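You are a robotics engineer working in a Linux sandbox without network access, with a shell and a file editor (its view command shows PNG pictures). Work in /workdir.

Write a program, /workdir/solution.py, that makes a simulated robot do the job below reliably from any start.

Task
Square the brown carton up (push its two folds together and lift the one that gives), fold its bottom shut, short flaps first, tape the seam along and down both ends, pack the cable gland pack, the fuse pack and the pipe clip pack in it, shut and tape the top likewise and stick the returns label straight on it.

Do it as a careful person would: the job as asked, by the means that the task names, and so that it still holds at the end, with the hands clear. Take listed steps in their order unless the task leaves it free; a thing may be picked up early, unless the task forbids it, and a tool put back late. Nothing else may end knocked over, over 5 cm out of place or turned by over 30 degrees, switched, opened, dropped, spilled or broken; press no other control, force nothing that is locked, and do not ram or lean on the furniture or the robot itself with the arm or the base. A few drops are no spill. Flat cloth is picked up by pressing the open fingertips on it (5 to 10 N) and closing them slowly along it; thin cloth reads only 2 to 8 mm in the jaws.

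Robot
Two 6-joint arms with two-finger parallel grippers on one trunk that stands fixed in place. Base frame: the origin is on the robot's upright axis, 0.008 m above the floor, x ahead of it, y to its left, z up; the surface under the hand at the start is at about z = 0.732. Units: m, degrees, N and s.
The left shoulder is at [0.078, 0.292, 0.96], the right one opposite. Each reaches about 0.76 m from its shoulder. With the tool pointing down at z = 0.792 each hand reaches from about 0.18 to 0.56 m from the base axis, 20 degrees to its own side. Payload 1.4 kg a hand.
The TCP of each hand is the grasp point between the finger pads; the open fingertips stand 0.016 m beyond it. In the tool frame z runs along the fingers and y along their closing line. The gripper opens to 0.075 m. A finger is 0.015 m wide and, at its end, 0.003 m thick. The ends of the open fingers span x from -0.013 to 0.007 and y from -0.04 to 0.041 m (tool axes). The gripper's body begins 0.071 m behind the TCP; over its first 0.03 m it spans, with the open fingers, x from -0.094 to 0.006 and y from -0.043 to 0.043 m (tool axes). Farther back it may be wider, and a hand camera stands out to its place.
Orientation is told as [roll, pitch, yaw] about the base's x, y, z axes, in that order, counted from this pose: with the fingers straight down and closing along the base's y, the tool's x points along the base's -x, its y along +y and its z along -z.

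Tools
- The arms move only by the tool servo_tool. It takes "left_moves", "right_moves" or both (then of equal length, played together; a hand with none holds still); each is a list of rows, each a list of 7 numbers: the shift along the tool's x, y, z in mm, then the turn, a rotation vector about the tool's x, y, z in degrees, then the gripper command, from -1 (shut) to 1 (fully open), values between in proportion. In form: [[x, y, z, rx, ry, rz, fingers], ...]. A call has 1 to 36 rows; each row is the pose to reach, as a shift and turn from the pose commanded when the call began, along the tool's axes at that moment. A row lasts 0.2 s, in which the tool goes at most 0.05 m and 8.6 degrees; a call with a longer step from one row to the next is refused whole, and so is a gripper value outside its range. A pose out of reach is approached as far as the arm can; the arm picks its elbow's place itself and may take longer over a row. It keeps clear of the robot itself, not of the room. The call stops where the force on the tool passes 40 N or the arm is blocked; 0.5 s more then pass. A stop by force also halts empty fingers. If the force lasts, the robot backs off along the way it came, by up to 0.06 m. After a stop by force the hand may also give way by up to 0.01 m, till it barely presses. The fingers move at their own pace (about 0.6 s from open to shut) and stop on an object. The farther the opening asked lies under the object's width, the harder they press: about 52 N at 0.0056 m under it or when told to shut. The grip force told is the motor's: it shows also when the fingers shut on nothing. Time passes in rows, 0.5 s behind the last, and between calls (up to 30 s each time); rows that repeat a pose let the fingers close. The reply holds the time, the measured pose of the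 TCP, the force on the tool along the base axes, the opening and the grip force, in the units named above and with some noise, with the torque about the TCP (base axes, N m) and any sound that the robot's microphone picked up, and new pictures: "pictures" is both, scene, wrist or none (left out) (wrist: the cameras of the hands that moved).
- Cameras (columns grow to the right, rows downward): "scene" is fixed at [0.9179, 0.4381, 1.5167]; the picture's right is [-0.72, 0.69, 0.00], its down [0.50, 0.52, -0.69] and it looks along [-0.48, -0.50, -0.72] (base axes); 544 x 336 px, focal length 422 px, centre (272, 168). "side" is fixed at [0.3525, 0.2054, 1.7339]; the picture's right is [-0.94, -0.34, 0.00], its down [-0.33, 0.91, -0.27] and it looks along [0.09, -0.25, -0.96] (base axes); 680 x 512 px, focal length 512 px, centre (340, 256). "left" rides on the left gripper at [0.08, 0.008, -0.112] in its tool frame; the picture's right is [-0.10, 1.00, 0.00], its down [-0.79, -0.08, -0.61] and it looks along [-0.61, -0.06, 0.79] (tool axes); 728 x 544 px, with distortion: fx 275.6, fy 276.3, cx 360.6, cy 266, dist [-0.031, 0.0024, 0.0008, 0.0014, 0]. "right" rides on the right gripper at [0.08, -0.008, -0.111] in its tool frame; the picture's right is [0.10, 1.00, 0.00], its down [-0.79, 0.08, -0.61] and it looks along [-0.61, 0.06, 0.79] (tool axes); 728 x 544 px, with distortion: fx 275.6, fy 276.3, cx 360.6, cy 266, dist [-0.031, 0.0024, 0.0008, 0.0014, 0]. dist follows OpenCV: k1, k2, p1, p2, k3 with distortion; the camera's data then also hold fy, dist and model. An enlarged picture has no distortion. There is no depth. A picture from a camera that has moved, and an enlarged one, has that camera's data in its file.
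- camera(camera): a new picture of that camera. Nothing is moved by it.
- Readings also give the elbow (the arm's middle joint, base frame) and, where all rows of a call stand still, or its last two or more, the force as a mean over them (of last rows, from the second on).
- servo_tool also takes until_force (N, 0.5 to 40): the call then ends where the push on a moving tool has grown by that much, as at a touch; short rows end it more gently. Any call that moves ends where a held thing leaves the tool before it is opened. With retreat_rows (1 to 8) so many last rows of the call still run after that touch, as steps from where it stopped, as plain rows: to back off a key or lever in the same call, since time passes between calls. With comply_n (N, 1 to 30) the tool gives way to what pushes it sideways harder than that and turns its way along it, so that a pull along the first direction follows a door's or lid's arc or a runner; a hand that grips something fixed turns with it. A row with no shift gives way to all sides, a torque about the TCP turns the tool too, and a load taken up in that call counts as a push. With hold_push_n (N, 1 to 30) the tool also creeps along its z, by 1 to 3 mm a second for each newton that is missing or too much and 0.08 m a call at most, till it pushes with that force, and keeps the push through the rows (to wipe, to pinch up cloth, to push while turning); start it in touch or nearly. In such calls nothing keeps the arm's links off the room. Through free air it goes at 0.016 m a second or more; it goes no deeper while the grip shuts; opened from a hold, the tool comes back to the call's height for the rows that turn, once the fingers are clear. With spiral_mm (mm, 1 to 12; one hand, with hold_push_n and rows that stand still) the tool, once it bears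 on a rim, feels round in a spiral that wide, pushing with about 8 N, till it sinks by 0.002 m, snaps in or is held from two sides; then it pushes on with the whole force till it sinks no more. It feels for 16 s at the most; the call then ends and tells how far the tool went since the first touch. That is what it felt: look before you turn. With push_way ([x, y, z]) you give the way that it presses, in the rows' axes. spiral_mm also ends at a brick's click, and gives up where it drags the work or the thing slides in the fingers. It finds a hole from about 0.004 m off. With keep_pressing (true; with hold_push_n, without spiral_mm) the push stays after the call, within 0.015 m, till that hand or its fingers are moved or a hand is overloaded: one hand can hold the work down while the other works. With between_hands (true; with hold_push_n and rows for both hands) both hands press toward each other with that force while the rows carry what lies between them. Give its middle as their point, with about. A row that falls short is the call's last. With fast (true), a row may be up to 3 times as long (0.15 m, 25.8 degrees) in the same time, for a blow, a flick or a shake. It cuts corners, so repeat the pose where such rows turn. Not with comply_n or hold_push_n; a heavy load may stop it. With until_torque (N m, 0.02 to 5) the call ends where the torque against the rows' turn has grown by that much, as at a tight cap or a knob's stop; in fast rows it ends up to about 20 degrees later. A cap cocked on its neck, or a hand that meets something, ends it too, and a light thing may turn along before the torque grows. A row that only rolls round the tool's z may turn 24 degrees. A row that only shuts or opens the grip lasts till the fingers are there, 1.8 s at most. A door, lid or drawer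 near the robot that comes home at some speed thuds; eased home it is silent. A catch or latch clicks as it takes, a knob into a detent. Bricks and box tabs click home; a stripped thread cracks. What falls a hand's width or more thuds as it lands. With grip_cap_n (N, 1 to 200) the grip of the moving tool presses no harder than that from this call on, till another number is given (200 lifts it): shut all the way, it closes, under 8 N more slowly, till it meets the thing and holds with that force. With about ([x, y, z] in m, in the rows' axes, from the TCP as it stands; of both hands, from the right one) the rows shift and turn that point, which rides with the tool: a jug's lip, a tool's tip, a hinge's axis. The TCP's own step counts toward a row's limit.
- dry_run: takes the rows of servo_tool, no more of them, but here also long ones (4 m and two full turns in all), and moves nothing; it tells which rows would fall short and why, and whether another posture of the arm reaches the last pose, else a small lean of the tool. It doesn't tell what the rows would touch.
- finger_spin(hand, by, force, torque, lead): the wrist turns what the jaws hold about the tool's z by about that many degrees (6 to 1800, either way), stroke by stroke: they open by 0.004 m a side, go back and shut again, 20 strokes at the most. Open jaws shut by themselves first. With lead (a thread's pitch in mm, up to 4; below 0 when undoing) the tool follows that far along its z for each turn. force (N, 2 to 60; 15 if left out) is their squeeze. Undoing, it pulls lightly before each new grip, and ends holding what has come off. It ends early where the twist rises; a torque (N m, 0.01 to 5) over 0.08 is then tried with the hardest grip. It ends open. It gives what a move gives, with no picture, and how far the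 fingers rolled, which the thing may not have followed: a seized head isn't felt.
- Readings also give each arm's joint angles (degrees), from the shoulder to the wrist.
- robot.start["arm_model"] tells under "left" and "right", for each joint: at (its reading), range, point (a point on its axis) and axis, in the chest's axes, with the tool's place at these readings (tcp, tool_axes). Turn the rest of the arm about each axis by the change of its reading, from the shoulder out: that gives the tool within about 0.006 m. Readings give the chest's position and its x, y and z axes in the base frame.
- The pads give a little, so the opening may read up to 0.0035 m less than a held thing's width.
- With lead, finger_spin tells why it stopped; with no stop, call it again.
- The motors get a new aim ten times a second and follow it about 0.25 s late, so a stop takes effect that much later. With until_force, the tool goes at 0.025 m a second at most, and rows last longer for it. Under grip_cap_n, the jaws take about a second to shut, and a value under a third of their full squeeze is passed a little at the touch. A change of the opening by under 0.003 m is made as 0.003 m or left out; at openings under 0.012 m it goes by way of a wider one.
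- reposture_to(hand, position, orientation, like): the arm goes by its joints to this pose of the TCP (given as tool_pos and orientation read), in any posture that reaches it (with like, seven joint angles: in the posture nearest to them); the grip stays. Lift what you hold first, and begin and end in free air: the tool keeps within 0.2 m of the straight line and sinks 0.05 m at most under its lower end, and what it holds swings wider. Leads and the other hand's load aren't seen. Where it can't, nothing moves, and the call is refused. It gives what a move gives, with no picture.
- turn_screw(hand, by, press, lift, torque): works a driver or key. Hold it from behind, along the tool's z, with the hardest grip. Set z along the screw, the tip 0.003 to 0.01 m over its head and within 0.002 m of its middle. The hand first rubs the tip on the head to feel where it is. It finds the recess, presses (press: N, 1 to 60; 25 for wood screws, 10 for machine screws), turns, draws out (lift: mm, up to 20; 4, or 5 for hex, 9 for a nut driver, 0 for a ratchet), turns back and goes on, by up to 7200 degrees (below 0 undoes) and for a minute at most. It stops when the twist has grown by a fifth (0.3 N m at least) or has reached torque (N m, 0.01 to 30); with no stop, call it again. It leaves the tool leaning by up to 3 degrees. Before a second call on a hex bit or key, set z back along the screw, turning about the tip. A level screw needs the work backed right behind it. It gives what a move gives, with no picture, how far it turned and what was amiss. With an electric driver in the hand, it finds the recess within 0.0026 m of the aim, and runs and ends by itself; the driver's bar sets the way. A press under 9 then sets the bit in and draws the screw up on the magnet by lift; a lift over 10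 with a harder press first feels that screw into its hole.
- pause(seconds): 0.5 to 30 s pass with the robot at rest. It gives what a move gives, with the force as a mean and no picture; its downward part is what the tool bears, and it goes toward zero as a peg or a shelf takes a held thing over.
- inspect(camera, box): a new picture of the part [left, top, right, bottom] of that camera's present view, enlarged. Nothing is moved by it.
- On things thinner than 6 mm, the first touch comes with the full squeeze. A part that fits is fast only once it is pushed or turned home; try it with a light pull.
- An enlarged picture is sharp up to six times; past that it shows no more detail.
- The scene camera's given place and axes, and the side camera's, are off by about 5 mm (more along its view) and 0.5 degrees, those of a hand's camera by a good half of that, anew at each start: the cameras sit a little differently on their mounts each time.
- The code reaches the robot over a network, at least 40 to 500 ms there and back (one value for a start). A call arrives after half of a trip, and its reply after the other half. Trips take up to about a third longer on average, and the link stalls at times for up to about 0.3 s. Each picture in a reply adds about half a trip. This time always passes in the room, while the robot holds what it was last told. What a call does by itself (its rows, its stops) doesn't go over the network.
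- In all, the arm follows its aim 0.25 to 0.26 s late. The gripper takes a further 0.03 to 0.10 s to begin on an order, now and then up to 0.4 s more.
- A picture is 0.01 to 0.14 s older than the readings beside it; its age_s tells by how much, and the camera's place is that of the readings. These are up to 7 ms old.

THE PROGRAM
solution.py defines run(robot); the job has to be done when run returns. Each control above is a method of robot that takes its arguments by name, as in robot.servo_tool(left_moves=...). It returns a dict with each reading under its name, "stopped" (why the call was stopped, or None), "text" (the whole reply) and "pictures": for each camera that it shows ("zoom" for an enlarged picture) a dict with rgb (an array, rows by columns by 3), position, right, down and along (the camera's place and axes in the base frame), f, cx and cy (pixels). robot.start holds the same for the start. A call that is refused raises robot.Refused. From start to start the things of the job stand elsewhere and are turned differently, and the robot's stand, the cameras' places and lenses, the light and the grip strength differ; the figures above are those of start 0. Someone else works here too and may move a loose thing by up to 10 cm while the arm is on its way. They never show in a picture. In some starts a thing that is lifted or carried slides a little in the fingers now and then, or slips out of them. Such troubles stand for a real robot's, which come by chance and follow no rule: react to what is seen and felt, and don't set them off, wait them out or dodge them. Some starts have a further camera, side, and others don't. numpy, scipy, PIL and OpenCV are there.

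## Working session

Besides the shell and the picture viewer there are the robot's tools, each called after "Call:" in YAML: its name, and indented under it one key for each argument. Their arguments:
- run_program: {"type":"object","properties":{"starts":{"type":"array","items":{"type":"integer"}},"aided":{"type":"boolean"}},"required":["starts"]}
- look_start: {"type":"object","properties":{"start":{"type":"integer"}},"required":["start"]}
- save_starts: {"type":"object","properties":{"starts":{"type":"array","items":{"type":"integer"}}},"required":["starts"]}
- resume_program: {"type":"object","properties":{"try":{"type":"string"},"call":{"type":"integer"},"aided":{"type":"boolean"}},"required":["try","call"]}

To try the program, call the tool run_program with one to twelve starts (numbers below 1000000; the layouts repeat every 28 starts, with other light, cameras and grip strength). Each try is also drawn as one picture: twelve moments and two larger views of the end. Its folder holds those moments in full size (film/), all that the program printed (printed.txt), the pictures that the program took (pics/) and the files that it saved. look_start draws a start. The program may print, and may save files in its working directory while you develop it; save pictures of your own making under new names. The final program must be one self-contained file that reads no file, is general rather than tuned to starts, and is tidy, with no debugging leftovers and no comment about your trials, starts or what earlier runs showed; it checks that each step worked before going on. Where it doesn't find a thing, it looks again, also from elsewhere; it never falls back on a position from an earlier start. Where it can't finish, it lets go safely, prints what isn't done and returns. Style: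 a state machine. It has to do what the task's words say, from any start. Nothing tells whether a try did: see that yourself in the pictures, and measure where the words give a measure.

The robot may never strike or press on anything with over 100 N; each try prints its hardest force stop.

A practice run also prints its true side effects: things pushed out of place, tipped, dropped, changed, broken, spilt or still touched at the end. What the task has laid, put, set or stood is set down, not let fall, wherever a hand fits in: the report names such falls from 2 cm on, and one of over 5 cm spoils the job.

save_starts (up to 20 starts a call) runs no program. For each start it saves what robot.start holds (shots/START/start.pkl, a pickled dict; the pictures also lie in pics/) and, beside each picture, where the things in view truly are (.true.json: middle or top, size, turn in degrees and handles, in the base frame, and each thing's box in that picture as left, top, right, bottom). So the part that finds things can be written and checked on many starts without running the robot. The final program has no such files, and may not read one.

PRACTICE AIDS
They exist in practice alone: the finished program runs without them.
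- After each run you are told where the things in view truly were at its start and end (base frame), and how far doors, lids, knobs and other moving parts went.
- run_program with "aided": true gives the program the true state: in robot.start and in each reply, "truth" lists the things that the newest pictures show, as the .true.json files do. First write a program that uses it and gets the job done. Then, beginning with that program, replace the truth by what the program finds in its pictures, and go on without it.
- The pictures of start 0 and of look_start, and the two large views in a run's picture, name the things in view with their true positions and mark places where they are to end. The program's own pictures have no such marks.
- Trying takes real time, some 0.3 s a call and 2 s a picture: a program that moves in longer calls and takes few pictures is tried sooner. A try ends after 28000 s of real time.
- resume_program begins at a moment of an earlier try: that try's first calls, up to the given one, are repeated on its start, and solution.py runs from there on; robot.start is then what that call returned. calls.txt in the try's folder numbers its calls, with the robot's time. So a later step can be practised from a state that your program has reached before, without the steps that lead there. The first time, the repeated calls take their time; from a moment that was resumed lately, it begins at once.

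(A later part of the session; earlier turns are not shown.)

```bash
cd /workdir; python3 -c "
import numpy, scipy, cv2, PIL; print(numpy.__version__, scipy.__version__, cv2.__version__, PIL.__version__)
import pkgutil; print([m.name for m in pkgutil.iter_modules() if 'site-packages' in str(m.module_finder)])
"; which gcc g++ cc clang
cat > summ.py <<'E'
import json,glob,pickle
for s in range(32):
    T={}
    for f in sorted(glob.glob(f'shots/{s}/pics/*.true.json')):
        for t in json.load(open(f))['things']: T[t['name']]=t
    d=pickle.load(open(f'shots/{s}/start.pkl','rb'))
    print('==',s, {c:(p['position'].round(2).tolist(),p['f'],p['rgb'].shape[:2]) for c,p in d['pictures'].items()})
    for n,t in T.items():
        if 'flap' in n or 'wall' in n: continue
        print('   ',n,t.get('centre',t.get('top')),t.get('size'),t.get('yaw'),t.get('handles',''))
E
python3 summ.py
```

```text
2.3.5 1.16.1 4.12.0 12.3.0
['OpenGL', 'PIL', 'absl', 'etils', 'fsspec', 'glfw', 'importlib_resources', 'mujoco', 'numpy', 'scipy', 'typing_extensions', 'zipp']
== 0 {'scene': ([0.92, 0.44, 1.52], 421.7, (336, 544)), 'right': ([0.28, -0.17, 1.06], 275.6, (544, 728)), 'left': ([0.28, 0.16, 1.06], 275.6, (544, 728)), 'side': ([0.35, 0.21, 1.73], 512.1, (512, 680))}
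    brown carton [0.435, -0.124, 0.734] [0.22, 0.101, 0.004] -12.0 
    cable gland pack [0.339, 0.168, 0.752] [0.1, 0.054, 0.04] -89.0 
    brown carton inside [0.426, -0.168, 0.811] [0.208, 0.138] -12.0 
    fuse pack [0.453, 0.214, 0.742] [0.078, 0.054, 0.02] -22.0 
    pipe clip pack [0.441, 0.32, 0.751] [0.095, 0.05, 0.038] 171.0 
    returns label [0.566, 0.17, 0.808] [0.076, 0.114, 0.0] -117.0 
    label feeder [0.589, 0.158, 0.77] [0.12, 0.118, 0.075] -117.0 
    blue tape gun [0.497, -0.49, 0.761] [0.307, 0.125, 0.058] 8.0 [[0.407, -0.521, 0.761]]
== 1 {'scene': ([-0.09, -1.59, 2.18], 461.6, (336, 544)), 'right': ([0.23, -0.13, 1.08], 275.6, (544, 728)), 'left': ([0.21, 0.17, 1.14], 275.6, (544, 728)), 'side': ([0.34, -0.15, 1.74], 687.5, (512, 680))}
    brown carton [0.519, -0.1, 0.736] [0.22, 0.101, 0.004] -66.0 
    cable gland pack [0.437, 0.109, 0.755] [0.1, 0.054, 0.04] -149.0 
    brown carton inside [0.478, -0.118, 0.813] [0.208, 0.138] -66.0 
    fuse pack [0.676, 0.097, 0.745] [0.078, 0.054, 0.02] 1.0 
    pipe clip pack [0.403, 0.278, 0.754] [0.095, 0.05, 0.038] -82.0 
    returns label [0.557, 0.235, 0.81] [0.076, 0.114, 0.0] -76.0 
    label feeder [0.583, 0.241, 0.772] [0.12, 0.118, 0.075] -76.0 
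== 2 {'scene': ([0.26, 0.56, 1.69], 379.3, (336, 544)), 'right': ([0.22, -0.16, 1.1], 275.6, (544, 728)), 'left': ([0.25, 0.53, 1.06], 275.6, (544, 728)), 'side': ([0.73, -0.13, 1.82], 703.4, (512, 680))}
    brown carton [0.43, -0.155, 0.734] [0.22, 0.101, 0.004] -107.0 
    cable gland pack [0.368, 0.135, 0.752] [0.1, 0.054, 0.04] -97.0 
    brown carton inside [0.387, -0.142, 0.811] [0.208, 0.138] -107.0 
    fuse pack [0.414, 0.031, 0.742] [0.078, 0.054, 0.02] 171.0 
    pipe clip pack [0.374, 0.286, 0.751] [0.095, 0.05, 0.038] -104.0 
    returns label [0.582, 0.178, 0.807] [0.076, 0.114, 0.0] -85.0 
== 3 {'scene': ([0.26, -0.86, 1.41], 429.0, (336, 544)), 'right': ([0.25, -0.23, 1.1], 275.6, (544, 728)), 'left': ([0.22, 0.42, 1.09], 275.6, (544, 728)), 'side': ([0.53, -0.17, 1.87], 413.8, (512, 680))}
    brown carton [0.524, -0.245, 0.74] [0.22, 0.101, 0.004] -117.0 
    cable gland pack [0.476, 0.131, 0.758] [0.1, 0.054, 0.04] 18.0 
    brown carton inside [0.484, -0.224, 0.817] [0.208, 0.138] -117.0 
    fuse pack [0.309, -0.086, 0.748] [0.078, 0.054, 0.02] -89.0 
    pipe clip pack [0.457, 0.026, 0.757] [0.095, 0.05, 0.038] -88.0 
    returns label [0.585, 0.075, 0.813] [0.076, 0.114, 0.0] -93.0 
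== 4 {'scene': ([0.08, 0.52, 1.63], 328.3, (336, 544)), 'right': ([0.23, -0.13, 1.06], 275.6, (544, 728)), 'left': ([0.18, 0.47, 1.13], 275.6, (544, 728)), 'side': ([0.65, 0.12, 1.85], 593.3, (512, 680))}
    brown carton [0.506, -0.135, 0.737] [0.22, 0.101, 0.004] -99.0 
    cable gland pack [0.426, 0.119, 0.755] [0.1, 0.054, 0.04] -104.0 
    brown carton inside [0.462, -0.129, 0.814] [0.208, 0.138] -99.0 
    fuse pack [0.558, 0.279, 0.745] [0.078, 0.054, 0.02] 93.0 
    pipe clip pack [0.435, 0.22, 0.754] [0.095, 0.05, 0.038] 162.0 
    returns label [0.623, 0.134, 0.81] [0.076, 0.114, 0.0] -97.0 
== 5 {'scene': ([0.38, -0.7, 1.56], 461.6, (336, 544)), 'right': ([0.23, -0.14, 1.08], 275.6, (544, 728)), 'left': ([0.23, 0.55, 1.06], 275.6, (544, 728)), 'side': ([0.58, 0.05, 1.93], 648.5, (512, 680))}
    brown carton [0.491, -0.109, 0.734] [0.22, 0.101, 0.004] -91.0 
    cable gland pack [0.472, 0.134, 0.752] [0.1, 0.054, 0.04] -115.0 
    brown carton inside [0.446, -0.108, 0.81] [0.208, 0.138] -91.0 
    fuse pack [0.538, 0.291, 0.742] [0.078, 0.054, 0.02] -139.0 
    pipe clip pack [0.41, 0.299, 0.751] [0.095, 0.05, 0.038] 146.0 
    returns label [0.645, 0.103, 0.807] [0.076, 0.114, 0.0] -100.0 
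== 6 {'scene': ([0.44, -0.65, 1.49], 442.6, (336, 544)), 'right': ([0.19, -0.06, 1.06], 275.6, (544, 728)), 'left': ([0.23, 0.25, 1.13], 275.6, (544, 728)), 'side': ([0.33, -0.03, 1.79], 662.8, (512, 680))}
    brown carton [0.503, -0.051, 0.732] [0.22, 0.101, 0.004] -94.0 
    cable gland pack [0.375, 0.173, 0.75] [0.1, 0.054, 0.04] -36.0 
    brown carton inside [0.458, -0.047, 0.809] [0.208, 0.138] -94.0 
    fuse pack [0.494, 0.211, 0.74] [0.078, 0.054, 0.02] -42.0 
    pipe clip pack [0.522, 0.359, 0.749] [0.095, 0.05, 0.038] -63.0 
    returns label [0.668, 0.221, 0.806] [0.076, 0.114, 0.0] -63.0 
== 7 {'scene': ([0.09, -0.72, 1.41], 438.6, (336, 544)), 'right': ([0.23, -0.13, 1.06], 275.6, (544, 728)), 'left': ([0.21, 0.17, 1.12], 275.6, (544, 728)), 'side': ([0.72, -0.07, 1.75], 703.4, (512, 680))}
    brown carton [0.401, -0.127, 0.738] [0.22, 0.101, 0.004] -62.0 
    cable gland pack [0.374, 0.167, 0.756] [0.1, 0.054, 0.04] 176.0 
    brown carton inside [0.362, -0.148, 0.814] [0.208, 0.138] -62.0 
    fuse pack [0.369, 0.064, 0.746] [0.078, 0.054, 0.02] -73.0 
    pipe clip pack [0.408, 0.316, 0.755] [0.095, 0.05, 0.038] -126.0 
    returns label [0.578, 0.112, 0.811] [0.076, 0.114, 0.0] -60.0 
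    label feeder [0.6, 0.125, 0.773] [0.12, 0.118, 0.075] -60.0 
== 8 {'scene': ([0.95, 0.15, 1.61], 380.8, (336, 544)), 'right': ([0.17, -0.1, 1.14], 275.6, (544, 728)), 'left': ([0.23, 0.14, 1.08], 275.6, (544, 728)), 'side': ([-0.08, 0.23, 2.09], 703.4, (512, 680))}
    brown carton [0.317, -0.051, 0.751] [0.22, 0.101, 0.004] -118.0 
    cable gland pack [0.399, 0.15, 0.77] [0.1, 0.054, 0.04] -132.0 
    brown carton inside [0.278, -0.031, 0.828] [0.208, 0.138] -118.0 
    fuse pack [0.568, 0.184, 0.76] [0.078, 0.054, 0.02] 9.0 
    pipe clip pack [0.551, 0.062, 0.769] [0.095, 0.05, 0.038] -115.0 
    returns label [0.646, -0.006, 0.825] [0.076, 0.114, 0.0] -126.0 
    label feeder [0.667, -0.022, 0.787] [0.12, 0.118, 0.075] -126.0 
== 9 {'scene': ([0.4, -0.61, 1.4], 431.0, (336, 544)), 'right': ([0.19, -0.01, 1.07], 275.6, (544, 728)), 'left': ([0.17, 0.31, 1.1], 275.6, (544, 728)), 'side': ([0.78, 0.19, 1.73], 578.0, (512, 680))}
    brown carton [0.472, 0.092, 0.743] [0.22, 0.101, 0.004] -62.0 
    cable gland pack [0.348, 0.263, 0.761] [0.1, 0.054, 0.04] 104.0 
    brown carton inside [0.433, 0.071, 0.82] [0.208, 0.138] -62.0 
    fuse pack [0.453, 0.469, 0.751] [0.078, 0.054, 0.02] -151.0 
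    pipe clip pack [0.34, 0.417, 0.76] [0.095, 0.05, 0.038] 29.0 
    returns label [0.636, 0.27, 0.817] [0.076, 0.114, 0.0] -52.0 
== 10 {'scene': ([0.19, -0.69, 1.54], 461.6, (336, 544)), 'right': ([0.24, -0.11, 1.06], 275.6, (544, 728)), 'left': ([0.23, 0.12, 1.06], 275.6, (544, 728)), 'side': ([0.7, 0.06, 1.8], 647.6, (512, 680))}
    brown carton [0.444, -0.12, 0.736] [0.22, 0.101, 0.004] -86.0 
    cable gland pack [0.333, 0.091, 0.754] [0.1, 0.054, 0.04] 113.0 
    brown carton inside [0.4, -0.123, 0.813] [0.208, 0.138] -86.0 
    fuse pack [0.453, 0.118, 0.744] [0.078, 0.054, 0.02] 115.0 
    pipe clip pack [0.399, 0.318, 0.753] [0.095, 0.05, 0.038] 142.0 
    returns label [0.566, 0.1, 0.809] [0.076, 0.114, 0.0] -72.0 
    label feeder [0.59, 0.108, 0.772] [0.12, 0.118, 0.075] -72.0 
== 11 {'scene': ([0.19, -0.86, 1.65], 461.6, (336, 544)), 'right': ([0.24, -0.09, 1.06], 275.6, (544, 728)), 'left': ([0.22, 0.26, 1.11], 275.6, (544, 728)), 'side': ([0.56, 0.1, 1.78], 569.1, (512, 680))}
    brown carton [0.489, -0.015, 0.734] [0.22, 0.101, 0.004] -92.0 
    cable gland pack [0.418, 0.203, 0.752] [0.1, 0.054, 0.04] 3.0 
    brown carton inside [0.444, -0.014, 0.811] [0.208, 0.138] -92.0 
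    fuse pack [0.545, 0.378, 0.742] [0.078, 0.054, 0.02] -25.0 
    pipe clip pack [0.405, 0.321, 0.751] [0.095, 0.05, 0.038] 40.0 
    returns label [0.631, 0.227, 0.808] [0.076, 0.114, 0.0] -91.0 
== 12 {'scene': ([0.65, -0.36, 1.63], 433.4, (336, 544)), 'right': ([0.19, -0.02, 1.07], 275.6, (544, 728)), 'left': ([0.24, 0.24, 1.07], 275.6, (544, 728)), 'side': ([0.24, 0.08, 1.8], 558.2, (512, 680))}
    brown carton [0.357, -0.014, 0.747] [0.22, 0.101, 0.004] -67.0 
    cable gland pack [0.298, 0.248, 0.765] [0.1, 0.054, 0.04] 95.0 
    brown carton inside [0.316, -0.031, 0.824] [0.208, 0.138] -67.0 
    fuse pack [0.416, 0.208, 0.755] [0.078, 0.054, 0.02] -52.0 
    pipe clip pack [0.425, 0.462, 0.764] [0.095, 0.05, 0.038] -160.0 
    returns label [0.526, 0.287, 0.82] [0.076, 0.114, 0.0] -100.0 
    label feeder [0.552, 0.283, 0.783] [0.12, 0.118, 0.075] -100.0 
== 13 {'scene': ([0.47, -0.72, 1.44], 431.0, (336, 544)), 'right': ([0.23, -0.13, 1.06], 275.6, (544, 728)), 'left': ([0.17, 0.49, 1.1], 275.6, (544, 728)), 'side': ([0.53, 0.25, 1.84], 544.0, (512, 680))}
    brown carton [0.429, -0.075, 0.734] [0.22, 0.101, 0.004] -61.0 
    cable gland pack [0.307, 0.175, 0.752] [0.1, 0.054, 0.04] 91.0 
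    brown carton inside [0.39, -0.096, 0.811] [0.208, 0.138] -61.0 
    fuse pack [0.428, 0.125, 0.742] [0.078, 0.054, 0.02] -146.0 
    pipe clip pack [0.431, 0.262, 0.751] [0.095, 0.05, 0.038] -95.0 
    returns label [0.575, 0.196, 0.808] [0.076, 0.114, 0.0] -78.0 
== 14 {'scene': ([0.31, 0.59, 1.6], 461.6, (336, 544)), 'right': ([0.26, -0.21, 1.06], 275.6, (544, 728)), 'left': ([0.2, 0.44, 1.08], 275.6, (544, 728)), 'side': ([0.63, -0.32, 1.77], 703.4, (512, 680))}
    brown carton [0.459, -0.199, 0.733] [0.22, 0.101, 0.004] -82.0 
    cable gland pack [0.522, 0.021, 0.751] [0.1, 0.054, 0.04] 158.0 
    brown carton inside [0.415, -0.205, 0.81] [0.208, 0.138] -82.0 
    fuse pack [0.447, 0.171, 0.741] [0.078, 0.054, 0.02] -37.0 
    pipe clip pack [0.401, 0.007, 0.75] [0.095, 0.05, 0.038] -131.0 
    returns label [0.607, 0.17, 0.806] [0.076, 0.114, 0.0] -98.0 
== 15 {'scene': ([0.15, -0.95, 1.57], 461.6, (336, 544)), 'right': ([0.18, -0.09, 1.1], 275.6, (544, 728)), 'left': ([0.28, 0.18, 1.07], 275.6, (544, 728)), 'side': ([0.13, -0.37, 1.99], 703.4, (512, 680))}
    brown carton [0.476, -0.08, 0.74] [0.22, 0.101, 0.004] -91.0 
    cable gland pack [0.307, 0.097, 0.758] [0.1, 0.054, 0.04] -174.0 
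    brown carton inside [0.432, -0.08, 0.817] [0.208, 0.138] -91.0 
    fuse pack [0.309, 0.205, 0.748] [0.078, 0.054, 0.02] -107.0 
    pipe clip pack [0.458, 0.253, 0.757] [0.095, 0.05, 0.038] -90.0 
    returns label [0.566, 0.209, 0.813] [0.076, 0.114, 0.0] -63.0 
    label feeder [0.589, 0.221, 0.776] [0.12, 0.118, 0.075] -63.0 
== 16 {'scene': ([0.43, -0.64, 1.54], 420.9, (336, 544)), 'right': ([0.23, -0.13, 1.07], 275.6, (544, 728)), 'left': ([0.27, 0.18, 1.07], 275.6, (544, 728)), 'side': ([0.83, -0.11, 1.69], 703.4, (512, 680))}
    brown carton [0.505, -0.146, 0.742] [0.22, 0.101, 0.004] -111.0 
    cable gland pack [0.361, 0.223, 0.761] [0.1, 0.054, 0.04] -94.0 
    brown carton inside [0.463, -0.13, 0.819] [0.208, 0.138] -111.0 
    fuse pack [0.491, 0.052, 0.751] [0.078, 0.054, 0.02] -177.0 
    pipe clip pack [0.499, 0.215, 0.76] [0.095, 0.05, 0.038] 175.0 
    returns label [0.615, 0.075, 0.816] [0.076, 0.114, 0.0] -99.0 
    label feeder [0.641, 0.071, 0.778] [0.12, 0.118, 0.075] -99.0 
== 17 {'scene': ([0.21, -0.66, 1.37], 436.1, (336, 544)), 'right': ([0.19, -0.05, 1.07], 275.6, (544, 728)), 'left': ([0.22, 0.3, 1.12], 275.6, (544, 728)), 'side': ([0.27, 0.17, 1.83], 568.7, (512, 680))}
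    brown carton [0.468, 0.028, 0.742] [0.22, 0.101, 0.004] -73.0 
    cable gland pack [0.383, 0.209, 0.76] [0.1, 0.054, 0.04] 0.0 
    brown carton inside [0.425, 0.015, 0.819] [0.208, 0.138] -73.0 
    fuse pack [0.486, 0.23, 0.75] [0.078, 0.054, 0.02] -74.0 
    pipe clip pack [0.488, 0.44, 0.759] [0.095, 0.05, 0.038] -58.0 
    returns label [0.614, 0.271, 0.815] [0.076, 0.114, 0.0] -113.0 
== 18 {'scene': ([0.06, -0.68, 1.89], 461.6, (336, 544)), 'right': ([0.23, -0.12, 1.07], 275.6, (544, 728)), 'left': ([0.23, 0.14, 1.07], 275.6, (544, 728)), 'side': ([0.56, 0.18, 1.81], 464.0, (512, 680))}
    cable gland pack [0.405, 0.27, 0.763] [0.1, 0.054, 0.04] -130.0 
    brown carton inside [0.434, -0.101, 0.822] [0.208, 0.138] -102.0 
    fuse pack [0.537, 0.034, 0.753] [0.078, 0.054, 0.02] 172.0 
    pipe clip pack [0.553, 0.306, 0.762] [0.095, 0.05, 0.038] -66.0 
    returns label [0.634, 0.128, 0.819] [0.076, 0.114, 0.0] -102.0 
    label feeder [0.659, 0.123, 0.781] [0.12, 0.118, 0.075] -102.0 
== 19 {'scene': ([0.05, 0.49, 1.68], 343.2, (336, 544)), 'right': ([0.23, -0.13, 1.07], 275.6, (544, 728)), 'left': ([0.23, 0.55, 1.07], 275.6, (544, 728)), 'side': ([0.66, 0.32, 1.79], 649.7, (512, 680))}
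    brown carton [0.483, -0.108, 0.74] [0.22, 0.101, 0.004] -93.0 
    cable gland pack [0.333, 0.147, 0.758] [0.1, 0.054, 0.04] -81.0 
    brown carton inside [0.438, -0.106, 0.816] [0.208, 0.138] -93.0 
    fuse pack [0.45, 0.123, 0.748] [0.078, 0.054, 0.02] -141.0 
    pipe clip pack [0.387, 0.307, 0.757] [0.095, 0.05, 0.038] -129.0 
    returns label [0.557, 0.201, 0.813] [0.076, 0.114, 0.0] -91.0 
    leaflet [0.727, -0.123, 0.871] [0.42, 0.193, 0.265] -87.0 
== 20 {'scene': ([0.83, -0.19, 1.68], 461.6, (336, 544)), 'right': ([0.19, 0.0, 1.07], 275.6, (544, 728)), 'left': ([0.25, 0.31, 1.07], 275.6, (544, 728)), 'side': ([0.23, -0.55, 1.53], 560.3, (512, 680))}
    brown carton [0.435, -0.019, 0.749] [0.22, 0.101, 0.004] -68.0 
    cable gland pack [0.222, 0.295, 0.767] [0.1, 0.054, 0.04] 113.0 
    brown carton inside [0.394, -0.036, 0.826] [0.208, 0.138] -68.0 
    fuse pack [0.321, 0.326, 0.757] [0.078, 0.054, 0.02] 40.0 
    pipe clip pack [0.415, 0.523, 0.766] [0.095, 0.05, 0.038] 49.0 
    returns label [0.495, 0.363, 0.822] [0.076, 0.114, 0.0] -74.0 
    label feeder [0.52, 0.37, 0.785] [0.12, 0.118, 0.075] -74.0 
== 21 {'scene': ([0.74, -0.54, 1.44], 450.4, (336, 544)), 'right': ([0.19, -0.01, 1.1], 275.6, (544, 728)), 'left': ([0.2, 0.29, 1.07], 275.6, (544, 728)), 'side': ([0.29, 0.44, 1.76], 534.9, (512, 680))}
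    brown carton [0.396, -0.005, 0.747] [0.22, 0.101, 0.004] -69.0 
    cable gland pack [0.306, 0.358, 0.766] [0.1, 0.054, 0.04] -68.0 
    brown carton inside [0.354, -0.021, 0.824] [0.208, 0.138] -69.0 
    fuse pack [0.484, 0.485, 0.756] [0.078, 0.054, 0.02] -54.0 
    pipe clip pack [0.546, 0.209, 0.765] [0.095, 0.05, 0.038] 132.0 
    returns label [0.544, 0.347, 0.821] [0.076, 0.114, 0.0] -82.0 
    label feeder [0.569, 0.351, 0.783] [0.12, 0.118, 0.075] -82.0 
== 22 {'scene': ([0.6, -0.6, 1.36], 423.9, (336, 544)), 'right': ([0.19, -0.05, 1.07], 275.6, (544, 728)), 'left': ([0.24, 0.28, 1.07], 275.6, (544, 728)), 'side': ([0.04, 0.36, 2.03], 703.4, (512, 680))}
    brown carton [0.388, 0.018, 0.744] [0.22, 0.101, 0.004] -83.0 
    cable gland pack [0.334, 0.222, 0.762] [0.1, 0.054, 0.04] -67.0 
    brown carton inside [0.344, 0.013, 0.821] [0.208, 0.138] -83.0 
    fuse pack [0.437, 0.199, 0.752] [0.078, 0.054, 0.02] -172.0 
    pipe clip pack [0.287, 0.366, 0.761] [0.095, 0.05, 0.038] -46.0 
    returns label [0.553, 0.252, 0.817] [0.076, 0.114, 0.0] -97.0 
== 23 {'scene': ([0.07, -0.79, 2.2], 461.6, (336, 544)), 'right': ([0.19, 0.01, 1.07], 275.6, (544, 728)), 'left': ([0.24, 0.32, 1.07], 275.6, (544, 728)), 'side': ([0.3, -0.1, 1.75], 673.5, (512, 680))}
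    brown carton [0.535, 0.078, 0.746] [0.22, 0.101, 0.004] -111.0 
    cable gland pack [0.325, 0.29, 0.765] [0.1, 0.054, 0.04] -86.0 
    brown carton inside [0.493, 0.094, 0.823] [0.208, 0.138] -111.0 
    fuse pack [0.514, 0.427, 0.755] [0.078, 0.054, 0.02] 118.0 
    pipe clip pack [0.372, 0.435, 0.764] [0.095, 0.05, 0.038] -1.0 
    returns label [0.554, 0.307, 0.82] [0.076, 0.114, 0.0] -88.0 
    label feeder [0.58, 0.308, 0.782] [0.12, 0.118, 0.075] -88.0 
== 24 {'scene': ([0.28, 0.61, 1.62], 445.7, (336, 544)), 'right': ([0.27, -0.2, 1.08], 275.6, (544, 728)), 'left': ([0.19, 0.46, 1.07], 275.6, (544, 728)), 'side': ([0.14, 0.29, 2.15], 703.4, (512, 680))}
    brown carton [0.454, -0.152, 0.75] [0.22, 0.101, 0.004] -105.0 
    cable gland pack [0.397, 0.109, 0.768] [0.1, 0.054, 0.04] 42.0 
    brown carton inside [0.41, -0.141, 0.827] [0.208, 0.138] -105.0 
    fuse pack [0.518, 0.081, 0.758] [0.078, 0.054, 0.02] -155.0 
    pipe clip pack [0.602, 0.24, 0.767] [0.095, 0.05, 0.038] 135.0 
    returns label [0.697, 0.076, 0.823] [0.076, 0.114, 0.0] -109.0 
    blue tape gun [0.47, -0.522, 0.777] [0.307, 0.125, 0.058] -20.0 [[0.377, -0.507, 0.777]]
== 25 {'scene': ([0.46, -0.78, 1.5], 435.0, (336, 544)), 'right': ([0.26, -0.21, 1.08], 275.6, (544, 728)), 'left': ([0.23, 0.13, 1.08], 275.6, (544, 728)), 'side': ([0.29, 0.06, 1.82], 587.5, (512, 680))}
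    brown carton [0.392, -0.165, 0.75] [0.22, 0.101, 0.004] -102.0 
    cable gland pack [0.598, 0.221, 0.769] [0.1, 0.054, 0.04] 178.0 
    brown carton inside [0.348, -0.155, 0.827] [0.208, 0.138] -102.0 
    fuse pack [0.456, -0.01, 0.759] [0.078, 0.054, 0.02] -13.0 
    pipe clip pack [0.581, 0.022, 0.768] [0.095, 0.05, 0.038] 168.0 
    returns label [0.698, -0.005, 0.824] [0.076, 0.114, 0.0] -101.0 
== 26 {'scene': ([-0.15, -1.18, 1.94], 461.6, (336, 544)), 'right': ([0.21, -0.18, 1.11], 275.6, (544, 728)), 'left': ([0.27, 0.5, 1.06], 275.6, (544, 728)), 'side': ([0.55, 0.15, 1.87], 502.4, (512, 680))}
    brown carton [0.381, -0.164, 0.734] [0.22, 0.101, 0.004] -8.0 
    cable gland pack [0.314, 0.105, 0.752] [0.1, 0.054, 0.04] -75.0 
    brown carton inside [0.374, -0.208, 0.811] [0.208, 0.138] -8.0 
    fuse pack [0.479, 0.254, 0.742] [0.078, 0.054, 0.02] 36.0 
    pipe clip pack [0.45, 0.106, 0.751] [0.095, 0.05, 0.038] 132.0 
    returns label [0.563, 0.1, 0.808] [0.076, 0.114, 0.0] -89.0 
== 27 {'scene': ([0.07, 0.4, 1.68], 299.4, (336, 544)), 'right': ([0.24, -0.24, 1.08], 275.6, (544, 728)), 'left': ([0.21, 0.43, 1.1], 275.6, (544, 728)), 'side': ([0.27, -0.15, 1.89], 647.7, (512, 680))}
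    brown carton [0.542, -0.238, 0.752] [0.22, 0.101, 0.004] -95.0 
    cable gland pack [0.532, -0.008, 0.77] [0.1, 0.054, 0.04] -179.0 
    brown carton inside [0.498, -0.233, 0.828] [0.208, 0.138] -95.0 
    fuse pack [0.696, 0.016, 0.76] [0.078, 0.054, 0.02] 58.0 
    pipe clip pack [0.721, 0.153, 0.769] [0.095, 0.05, 0.038] 104.0 
    returns label [0.78, -0.043, 0.825] [0.076, 0.114, 0.0] -106.0 
== 28 {'scene': ([0.8, -0.41, 1.57], 426.4, (336, 544)), 'right': ([0.27, -0.18, 1.06], 275.6, (544, 728)), 'left': ([0.28, 0.17, 1.06], 275.6, (544, 728)), 'side': ([0.22, 0.28, 2.06], 703.4, (512, 680))}
    brown carton [0.435, -0.124, 0.739] [0.22, 0.101, 0.004] -12.0 
    cable gland pack [0.339, 0.168, 0.757] [0.1, 0.054, 0.04] -89.0 
    brown carton inside [0.426, -0.168, 0.815] [0.208, 0.138] -12.0 
    fuse pack [0.453, 0.214, 0.747] [0.078, 0.054, 0.02] -22.0 
    pipe clip pack [0.441, 0.32, 0.756] [0.095, 0.05, 0.038] 171.0 
    returns label [0.566, 0.17, 0.812] [0.076, 0.114, 0.0] -117.0 
    label feeder [0.589, 0.158, 0.774] [0.12, 0.118, 0.075] -117.0 
    blue tape gun [0.497, -0.49, 0.766] [0.307, 0.125, 0.058] 8.0 [[0.407, -0.521, 0.766]]
== 29 {'scene': ([0.37, -0.67, 1.45], 400.4, (336, 544)), 'right': ([0.23, -0.13, 1.06], 275.6, (544, 728)), 'left': ([0.26, 0.2, 1.06], 275.6, (544, 728)), 'side': ([0.35, 0.02, 1.75], 645.1, (512, 680))}
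    brown carton [0.519, -0.1, 0.735] [0.22, 0.101, 0.004] -66.0 
    cable gland pack [0.437, 0.109, 0.753] [0.1, 0.054, 0.04] -149.0 
    brown carton inside [0.478, -0.118, 0.812] [0.208, 0.138] -66.0 
    fuse pack [0.676, 0.097, 0.743] [0.078, 0.054, 0.02] 1.0 
    pipe clip pack [0.403, 0.278, 0.752] [0.095, 0.05, 0.038] -82.0 
    returns label [0.557, 0.235, 0.809] [0.076, 0.114, 0.0] -76.0 
    label feeder [0.583, 0.241, 0.771] [0.12, 0.118, 0.075] -76.0 
== 30 {'scene': ([0.31, -0.82, 1.37], 430.0, (336, 544)), 'right': ([0.27, -0.2, 1.07], 275.6, (544, 728)), 'left': ([0.27, 0.18, 1.07], 275.6, (544, 728)), 'side': ([0.14, 0.09, 1.75], 543.8, (512, 680))}
    brown carton [0.43, -0.155, 0.745] [0.22, 0.101, 0.004] -107.0 
    cable gland pack [0.368, 0.135, 0.763] [0.1, 0.054, 0.04] -97.0 
    brown carton inside [0.387, -0.142, 0.821] [0.208, 0.138] -107.0 
    fuse pack [0.414, 0.031, 0.753] [0.078, 0.054, 0.02] 171.0 
    pipe clip pack [0.374, 0.286, 0.762] [0.095, 0.05, 0.038] -104.0 
    returns label [0.582, 0.178, 0.818] [0.076, 0.114, 0.0] -85.0 
== 31 {'scene': ([-0.08, -0.66, 1.42], 447.1, (336, 544)), 'right': ([0.29, -0.25, 1.07], 275.6, (544, 728)), 'left': ([0.21, 0.42, 1.07], 275.6, (544, 728)), 'side': ([0.61, -0.12, 1.89], 530.1, (512, 680))}
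    brown carton [0.574, -0.247, 0.745] [0.22, 0.101, 0.004] -118.0 
    cable gland pack [0.526, 0.128, 0.763] [0.1, 0.054, 0.04] 18.0 
    brown carton inside [0.534, -0.226, 0.821] [0.208, 0.138] -118.0 
    fuse pack [0.359, -0.088, 0.753] [0.078, 0.054, 0.02] -89.0 
    pipe clip pack [0.507, 0.024, 0.762] [0.095, 0.05, 0.038] -88.0 
    returns label [0.635, 0.072, 0.818] [0.076, 0.114, 0.0] -93.0 which: no gcc in (/usr/local/sbin:/usr/local/bin:/usr/sbin:/usr/bin:/sbin:/bin)
which: no g++ in (/usr/local/sbin:/usr/local/bin:/usr/sbin:/usr/bin:/sbin:/bin)
which: no cc in (/usr/local/sbin:/usr/local/bin:/usr/sbin:/usr/bin:/sbin:/bin)
which: no clang in (/usr/local/sbin:/usr/local/bin:/usr/sbin:/usr/bin:/sbin:/bin)
```

```bash
cd /workdir; mkdir -p v; cat > sheet.py <<'E'
import pickle,sys,cv2,numpy as np
def sheet(starts,cam,cols,out,sc=1):
    ims=[]
    for s in starts:
        d=pickle.load(open(f'shots/{s}/start.pkl','rb'))
        im=d['pictures'][cam]['rgb'][:,:,::-1].copy()
        im=cv2.resize(im,None,fx=sc,fy=sc,interpolation=cv2.INTER_AREA if sc<1 else cv2.INTER_CUBIC)
        cv2.putText(im,str(s),(5,20),0,0.7,(0,255,255),2)
        ims.append(im)
    while len(ims)%cols: ims.append(ims[0]*0)
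    cv2.imwrite(out,np.vstack([np.hstack(ims[i:i+cols]) for i in range(0,len(ims),cols)]))
sheet(range(0,12),'scene',3,'v/s1.png')
sheet(range(0,6),'side',3,'v/s2.png')
sheet(range(12,28),'scene',4,'v/s3.png',0.9)
E
python3 sheet.py
```

```text
(no output)
```

View /workdir/v/s1.png

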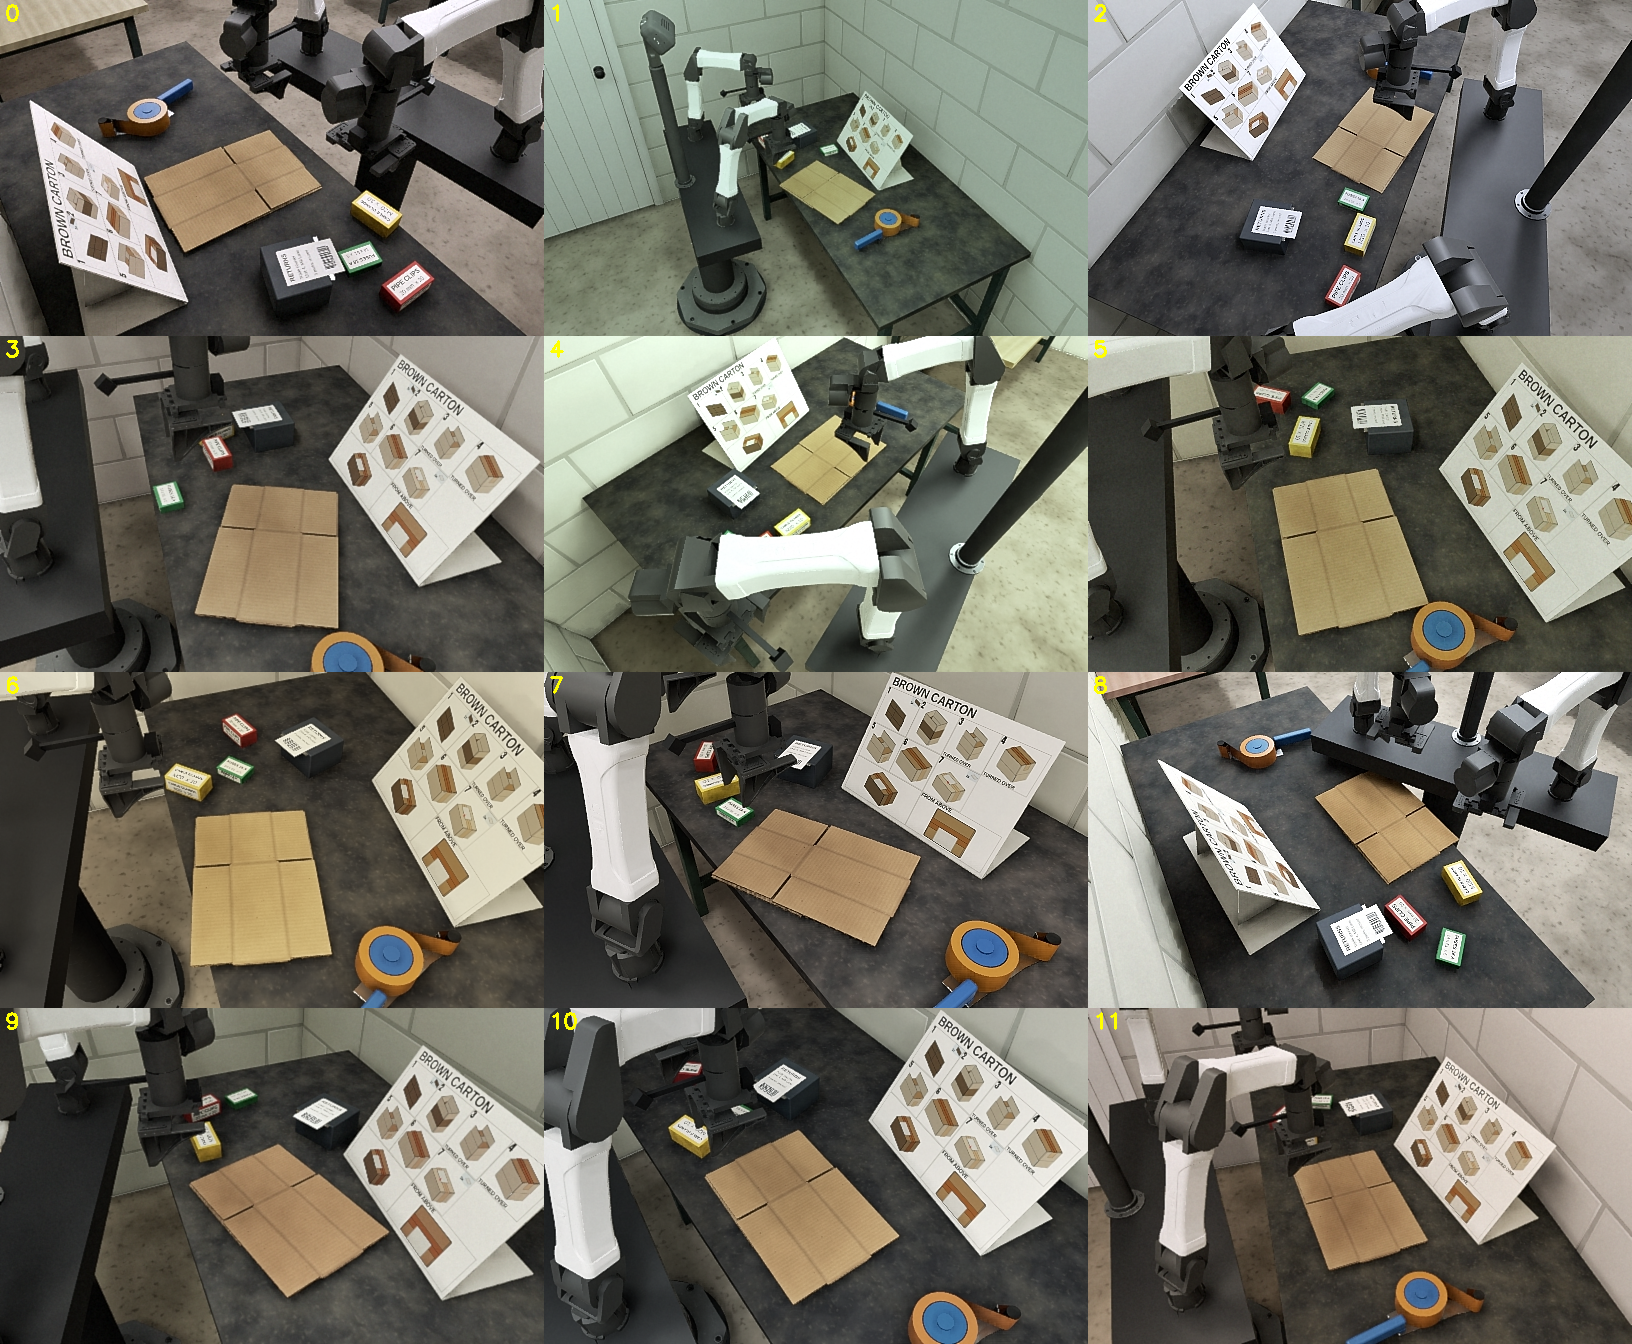

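View /workdir/v/s2.png

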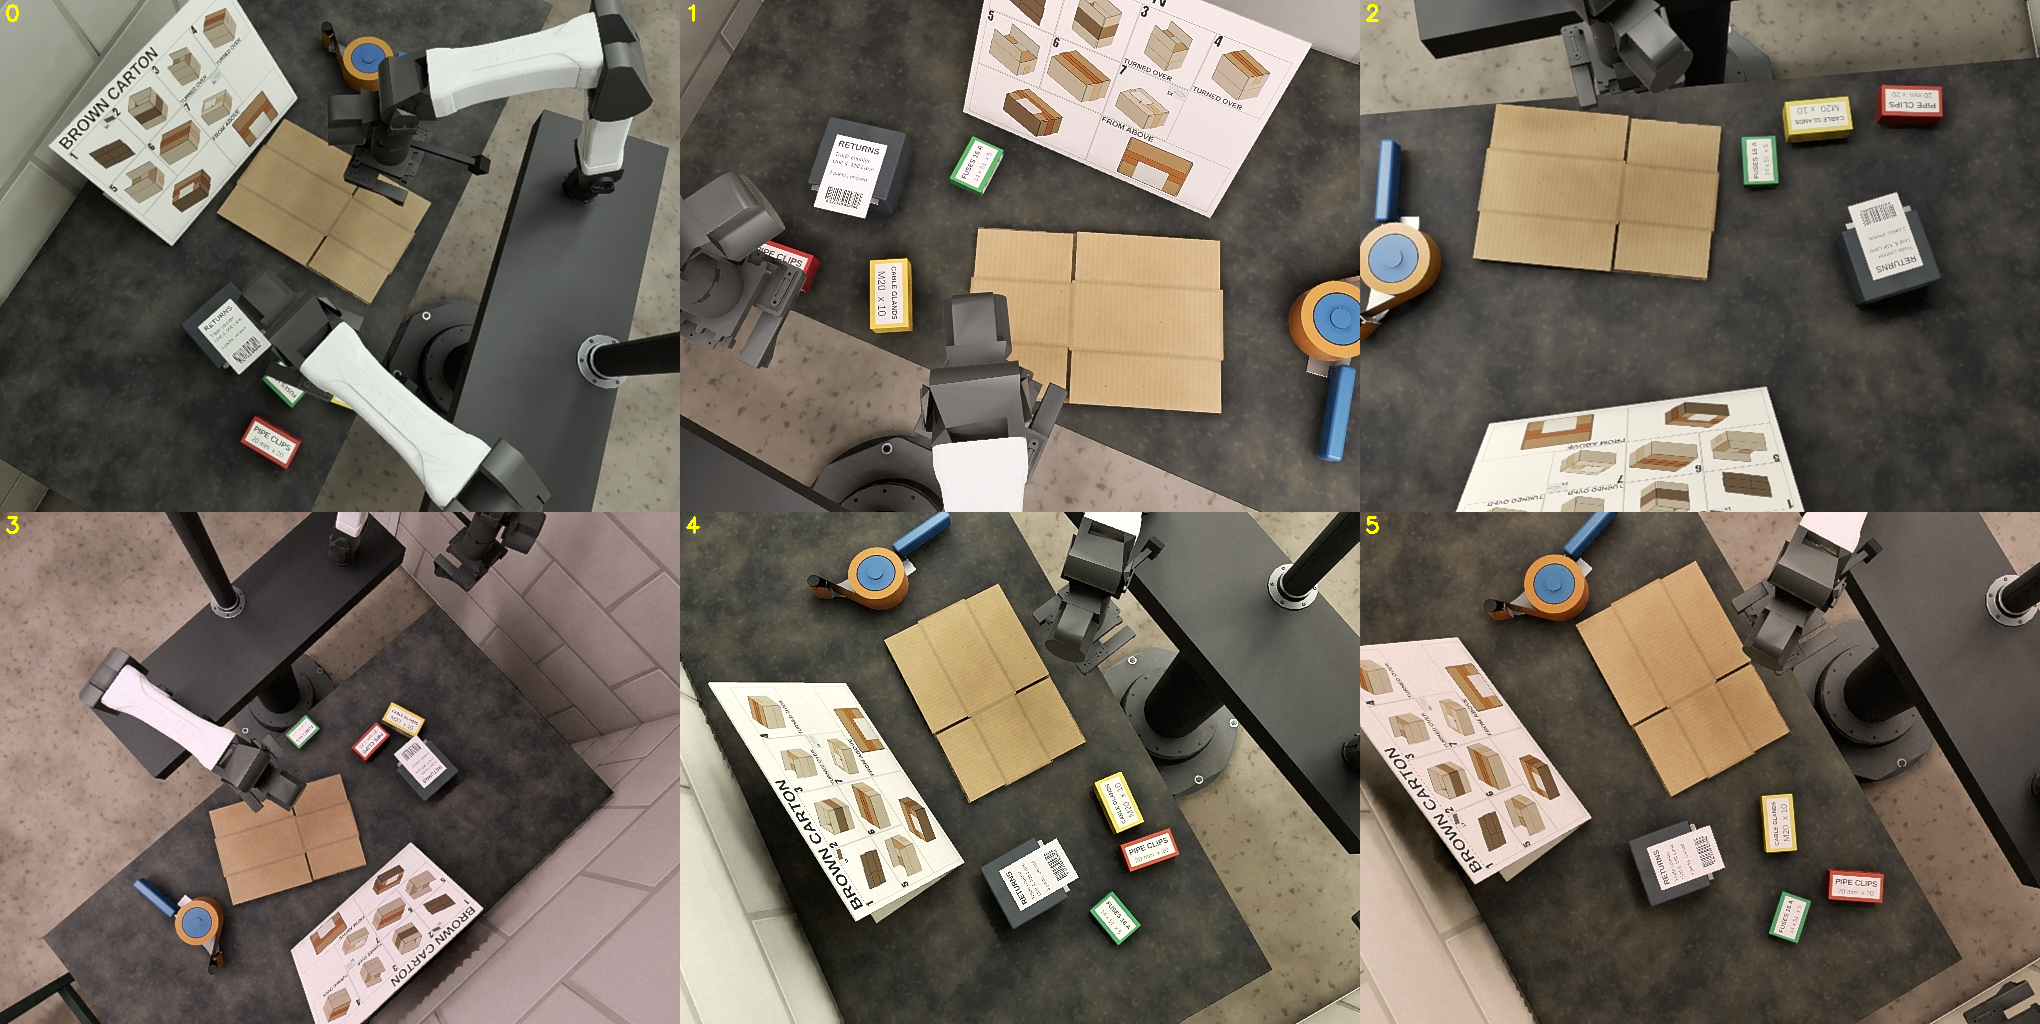

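```bash
cd /workdir; cat > solution.py <<'E'
import numpy as np, pickle, json
def proj(c,p):
    d=np.array(p)-c['position']
    return c['cx']+c['f']*(d@c['right'])/(d@c['along']), c['cy']+c['f']*(d@c['down'])/(d@c['along'])
def run(robot):
    s=robot.start
    print(json.dumps(s.get('truth')))
    print([a for a in dir(robot) if not a.startswith('_')])
    tr=s['truth']
    th=tr['things'] if isinstance(tr,dict) else tr
    T={t['name']:t for t in th}
    for cam in ('scene','side'):
        c=s['pictures'][cam]
        H,W=c['rgb'].shape[:2]
        for n,r in (('blue tape gun',0.18),('label feeder',0.12),('returns label',0.12),('leaflet',0.28),('brown carton',0.3)):
            if n not in T: continue
            p=T[n]['centre']
            u,v=proj(c,p); rr=r*c['f']/np.linalg.norm(np.array(p)-c['position'])
            box=[int(max(0,u-rr)),int(max(0,v-rr)),int(min(W,u+rr)),int(min(H,v+rr))]
            try:
                o=robot.inspect(camera=cam,box=box)
                print(cam,n,box,{k:(v.shape if k=='rgb' else v) for k,v in o['pictures']['zoom'].items()})
            except robot.Refused as e: print('ref',e)
    print(o['text'])
    print(o.keys())
E
```

```text
(no output)
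```

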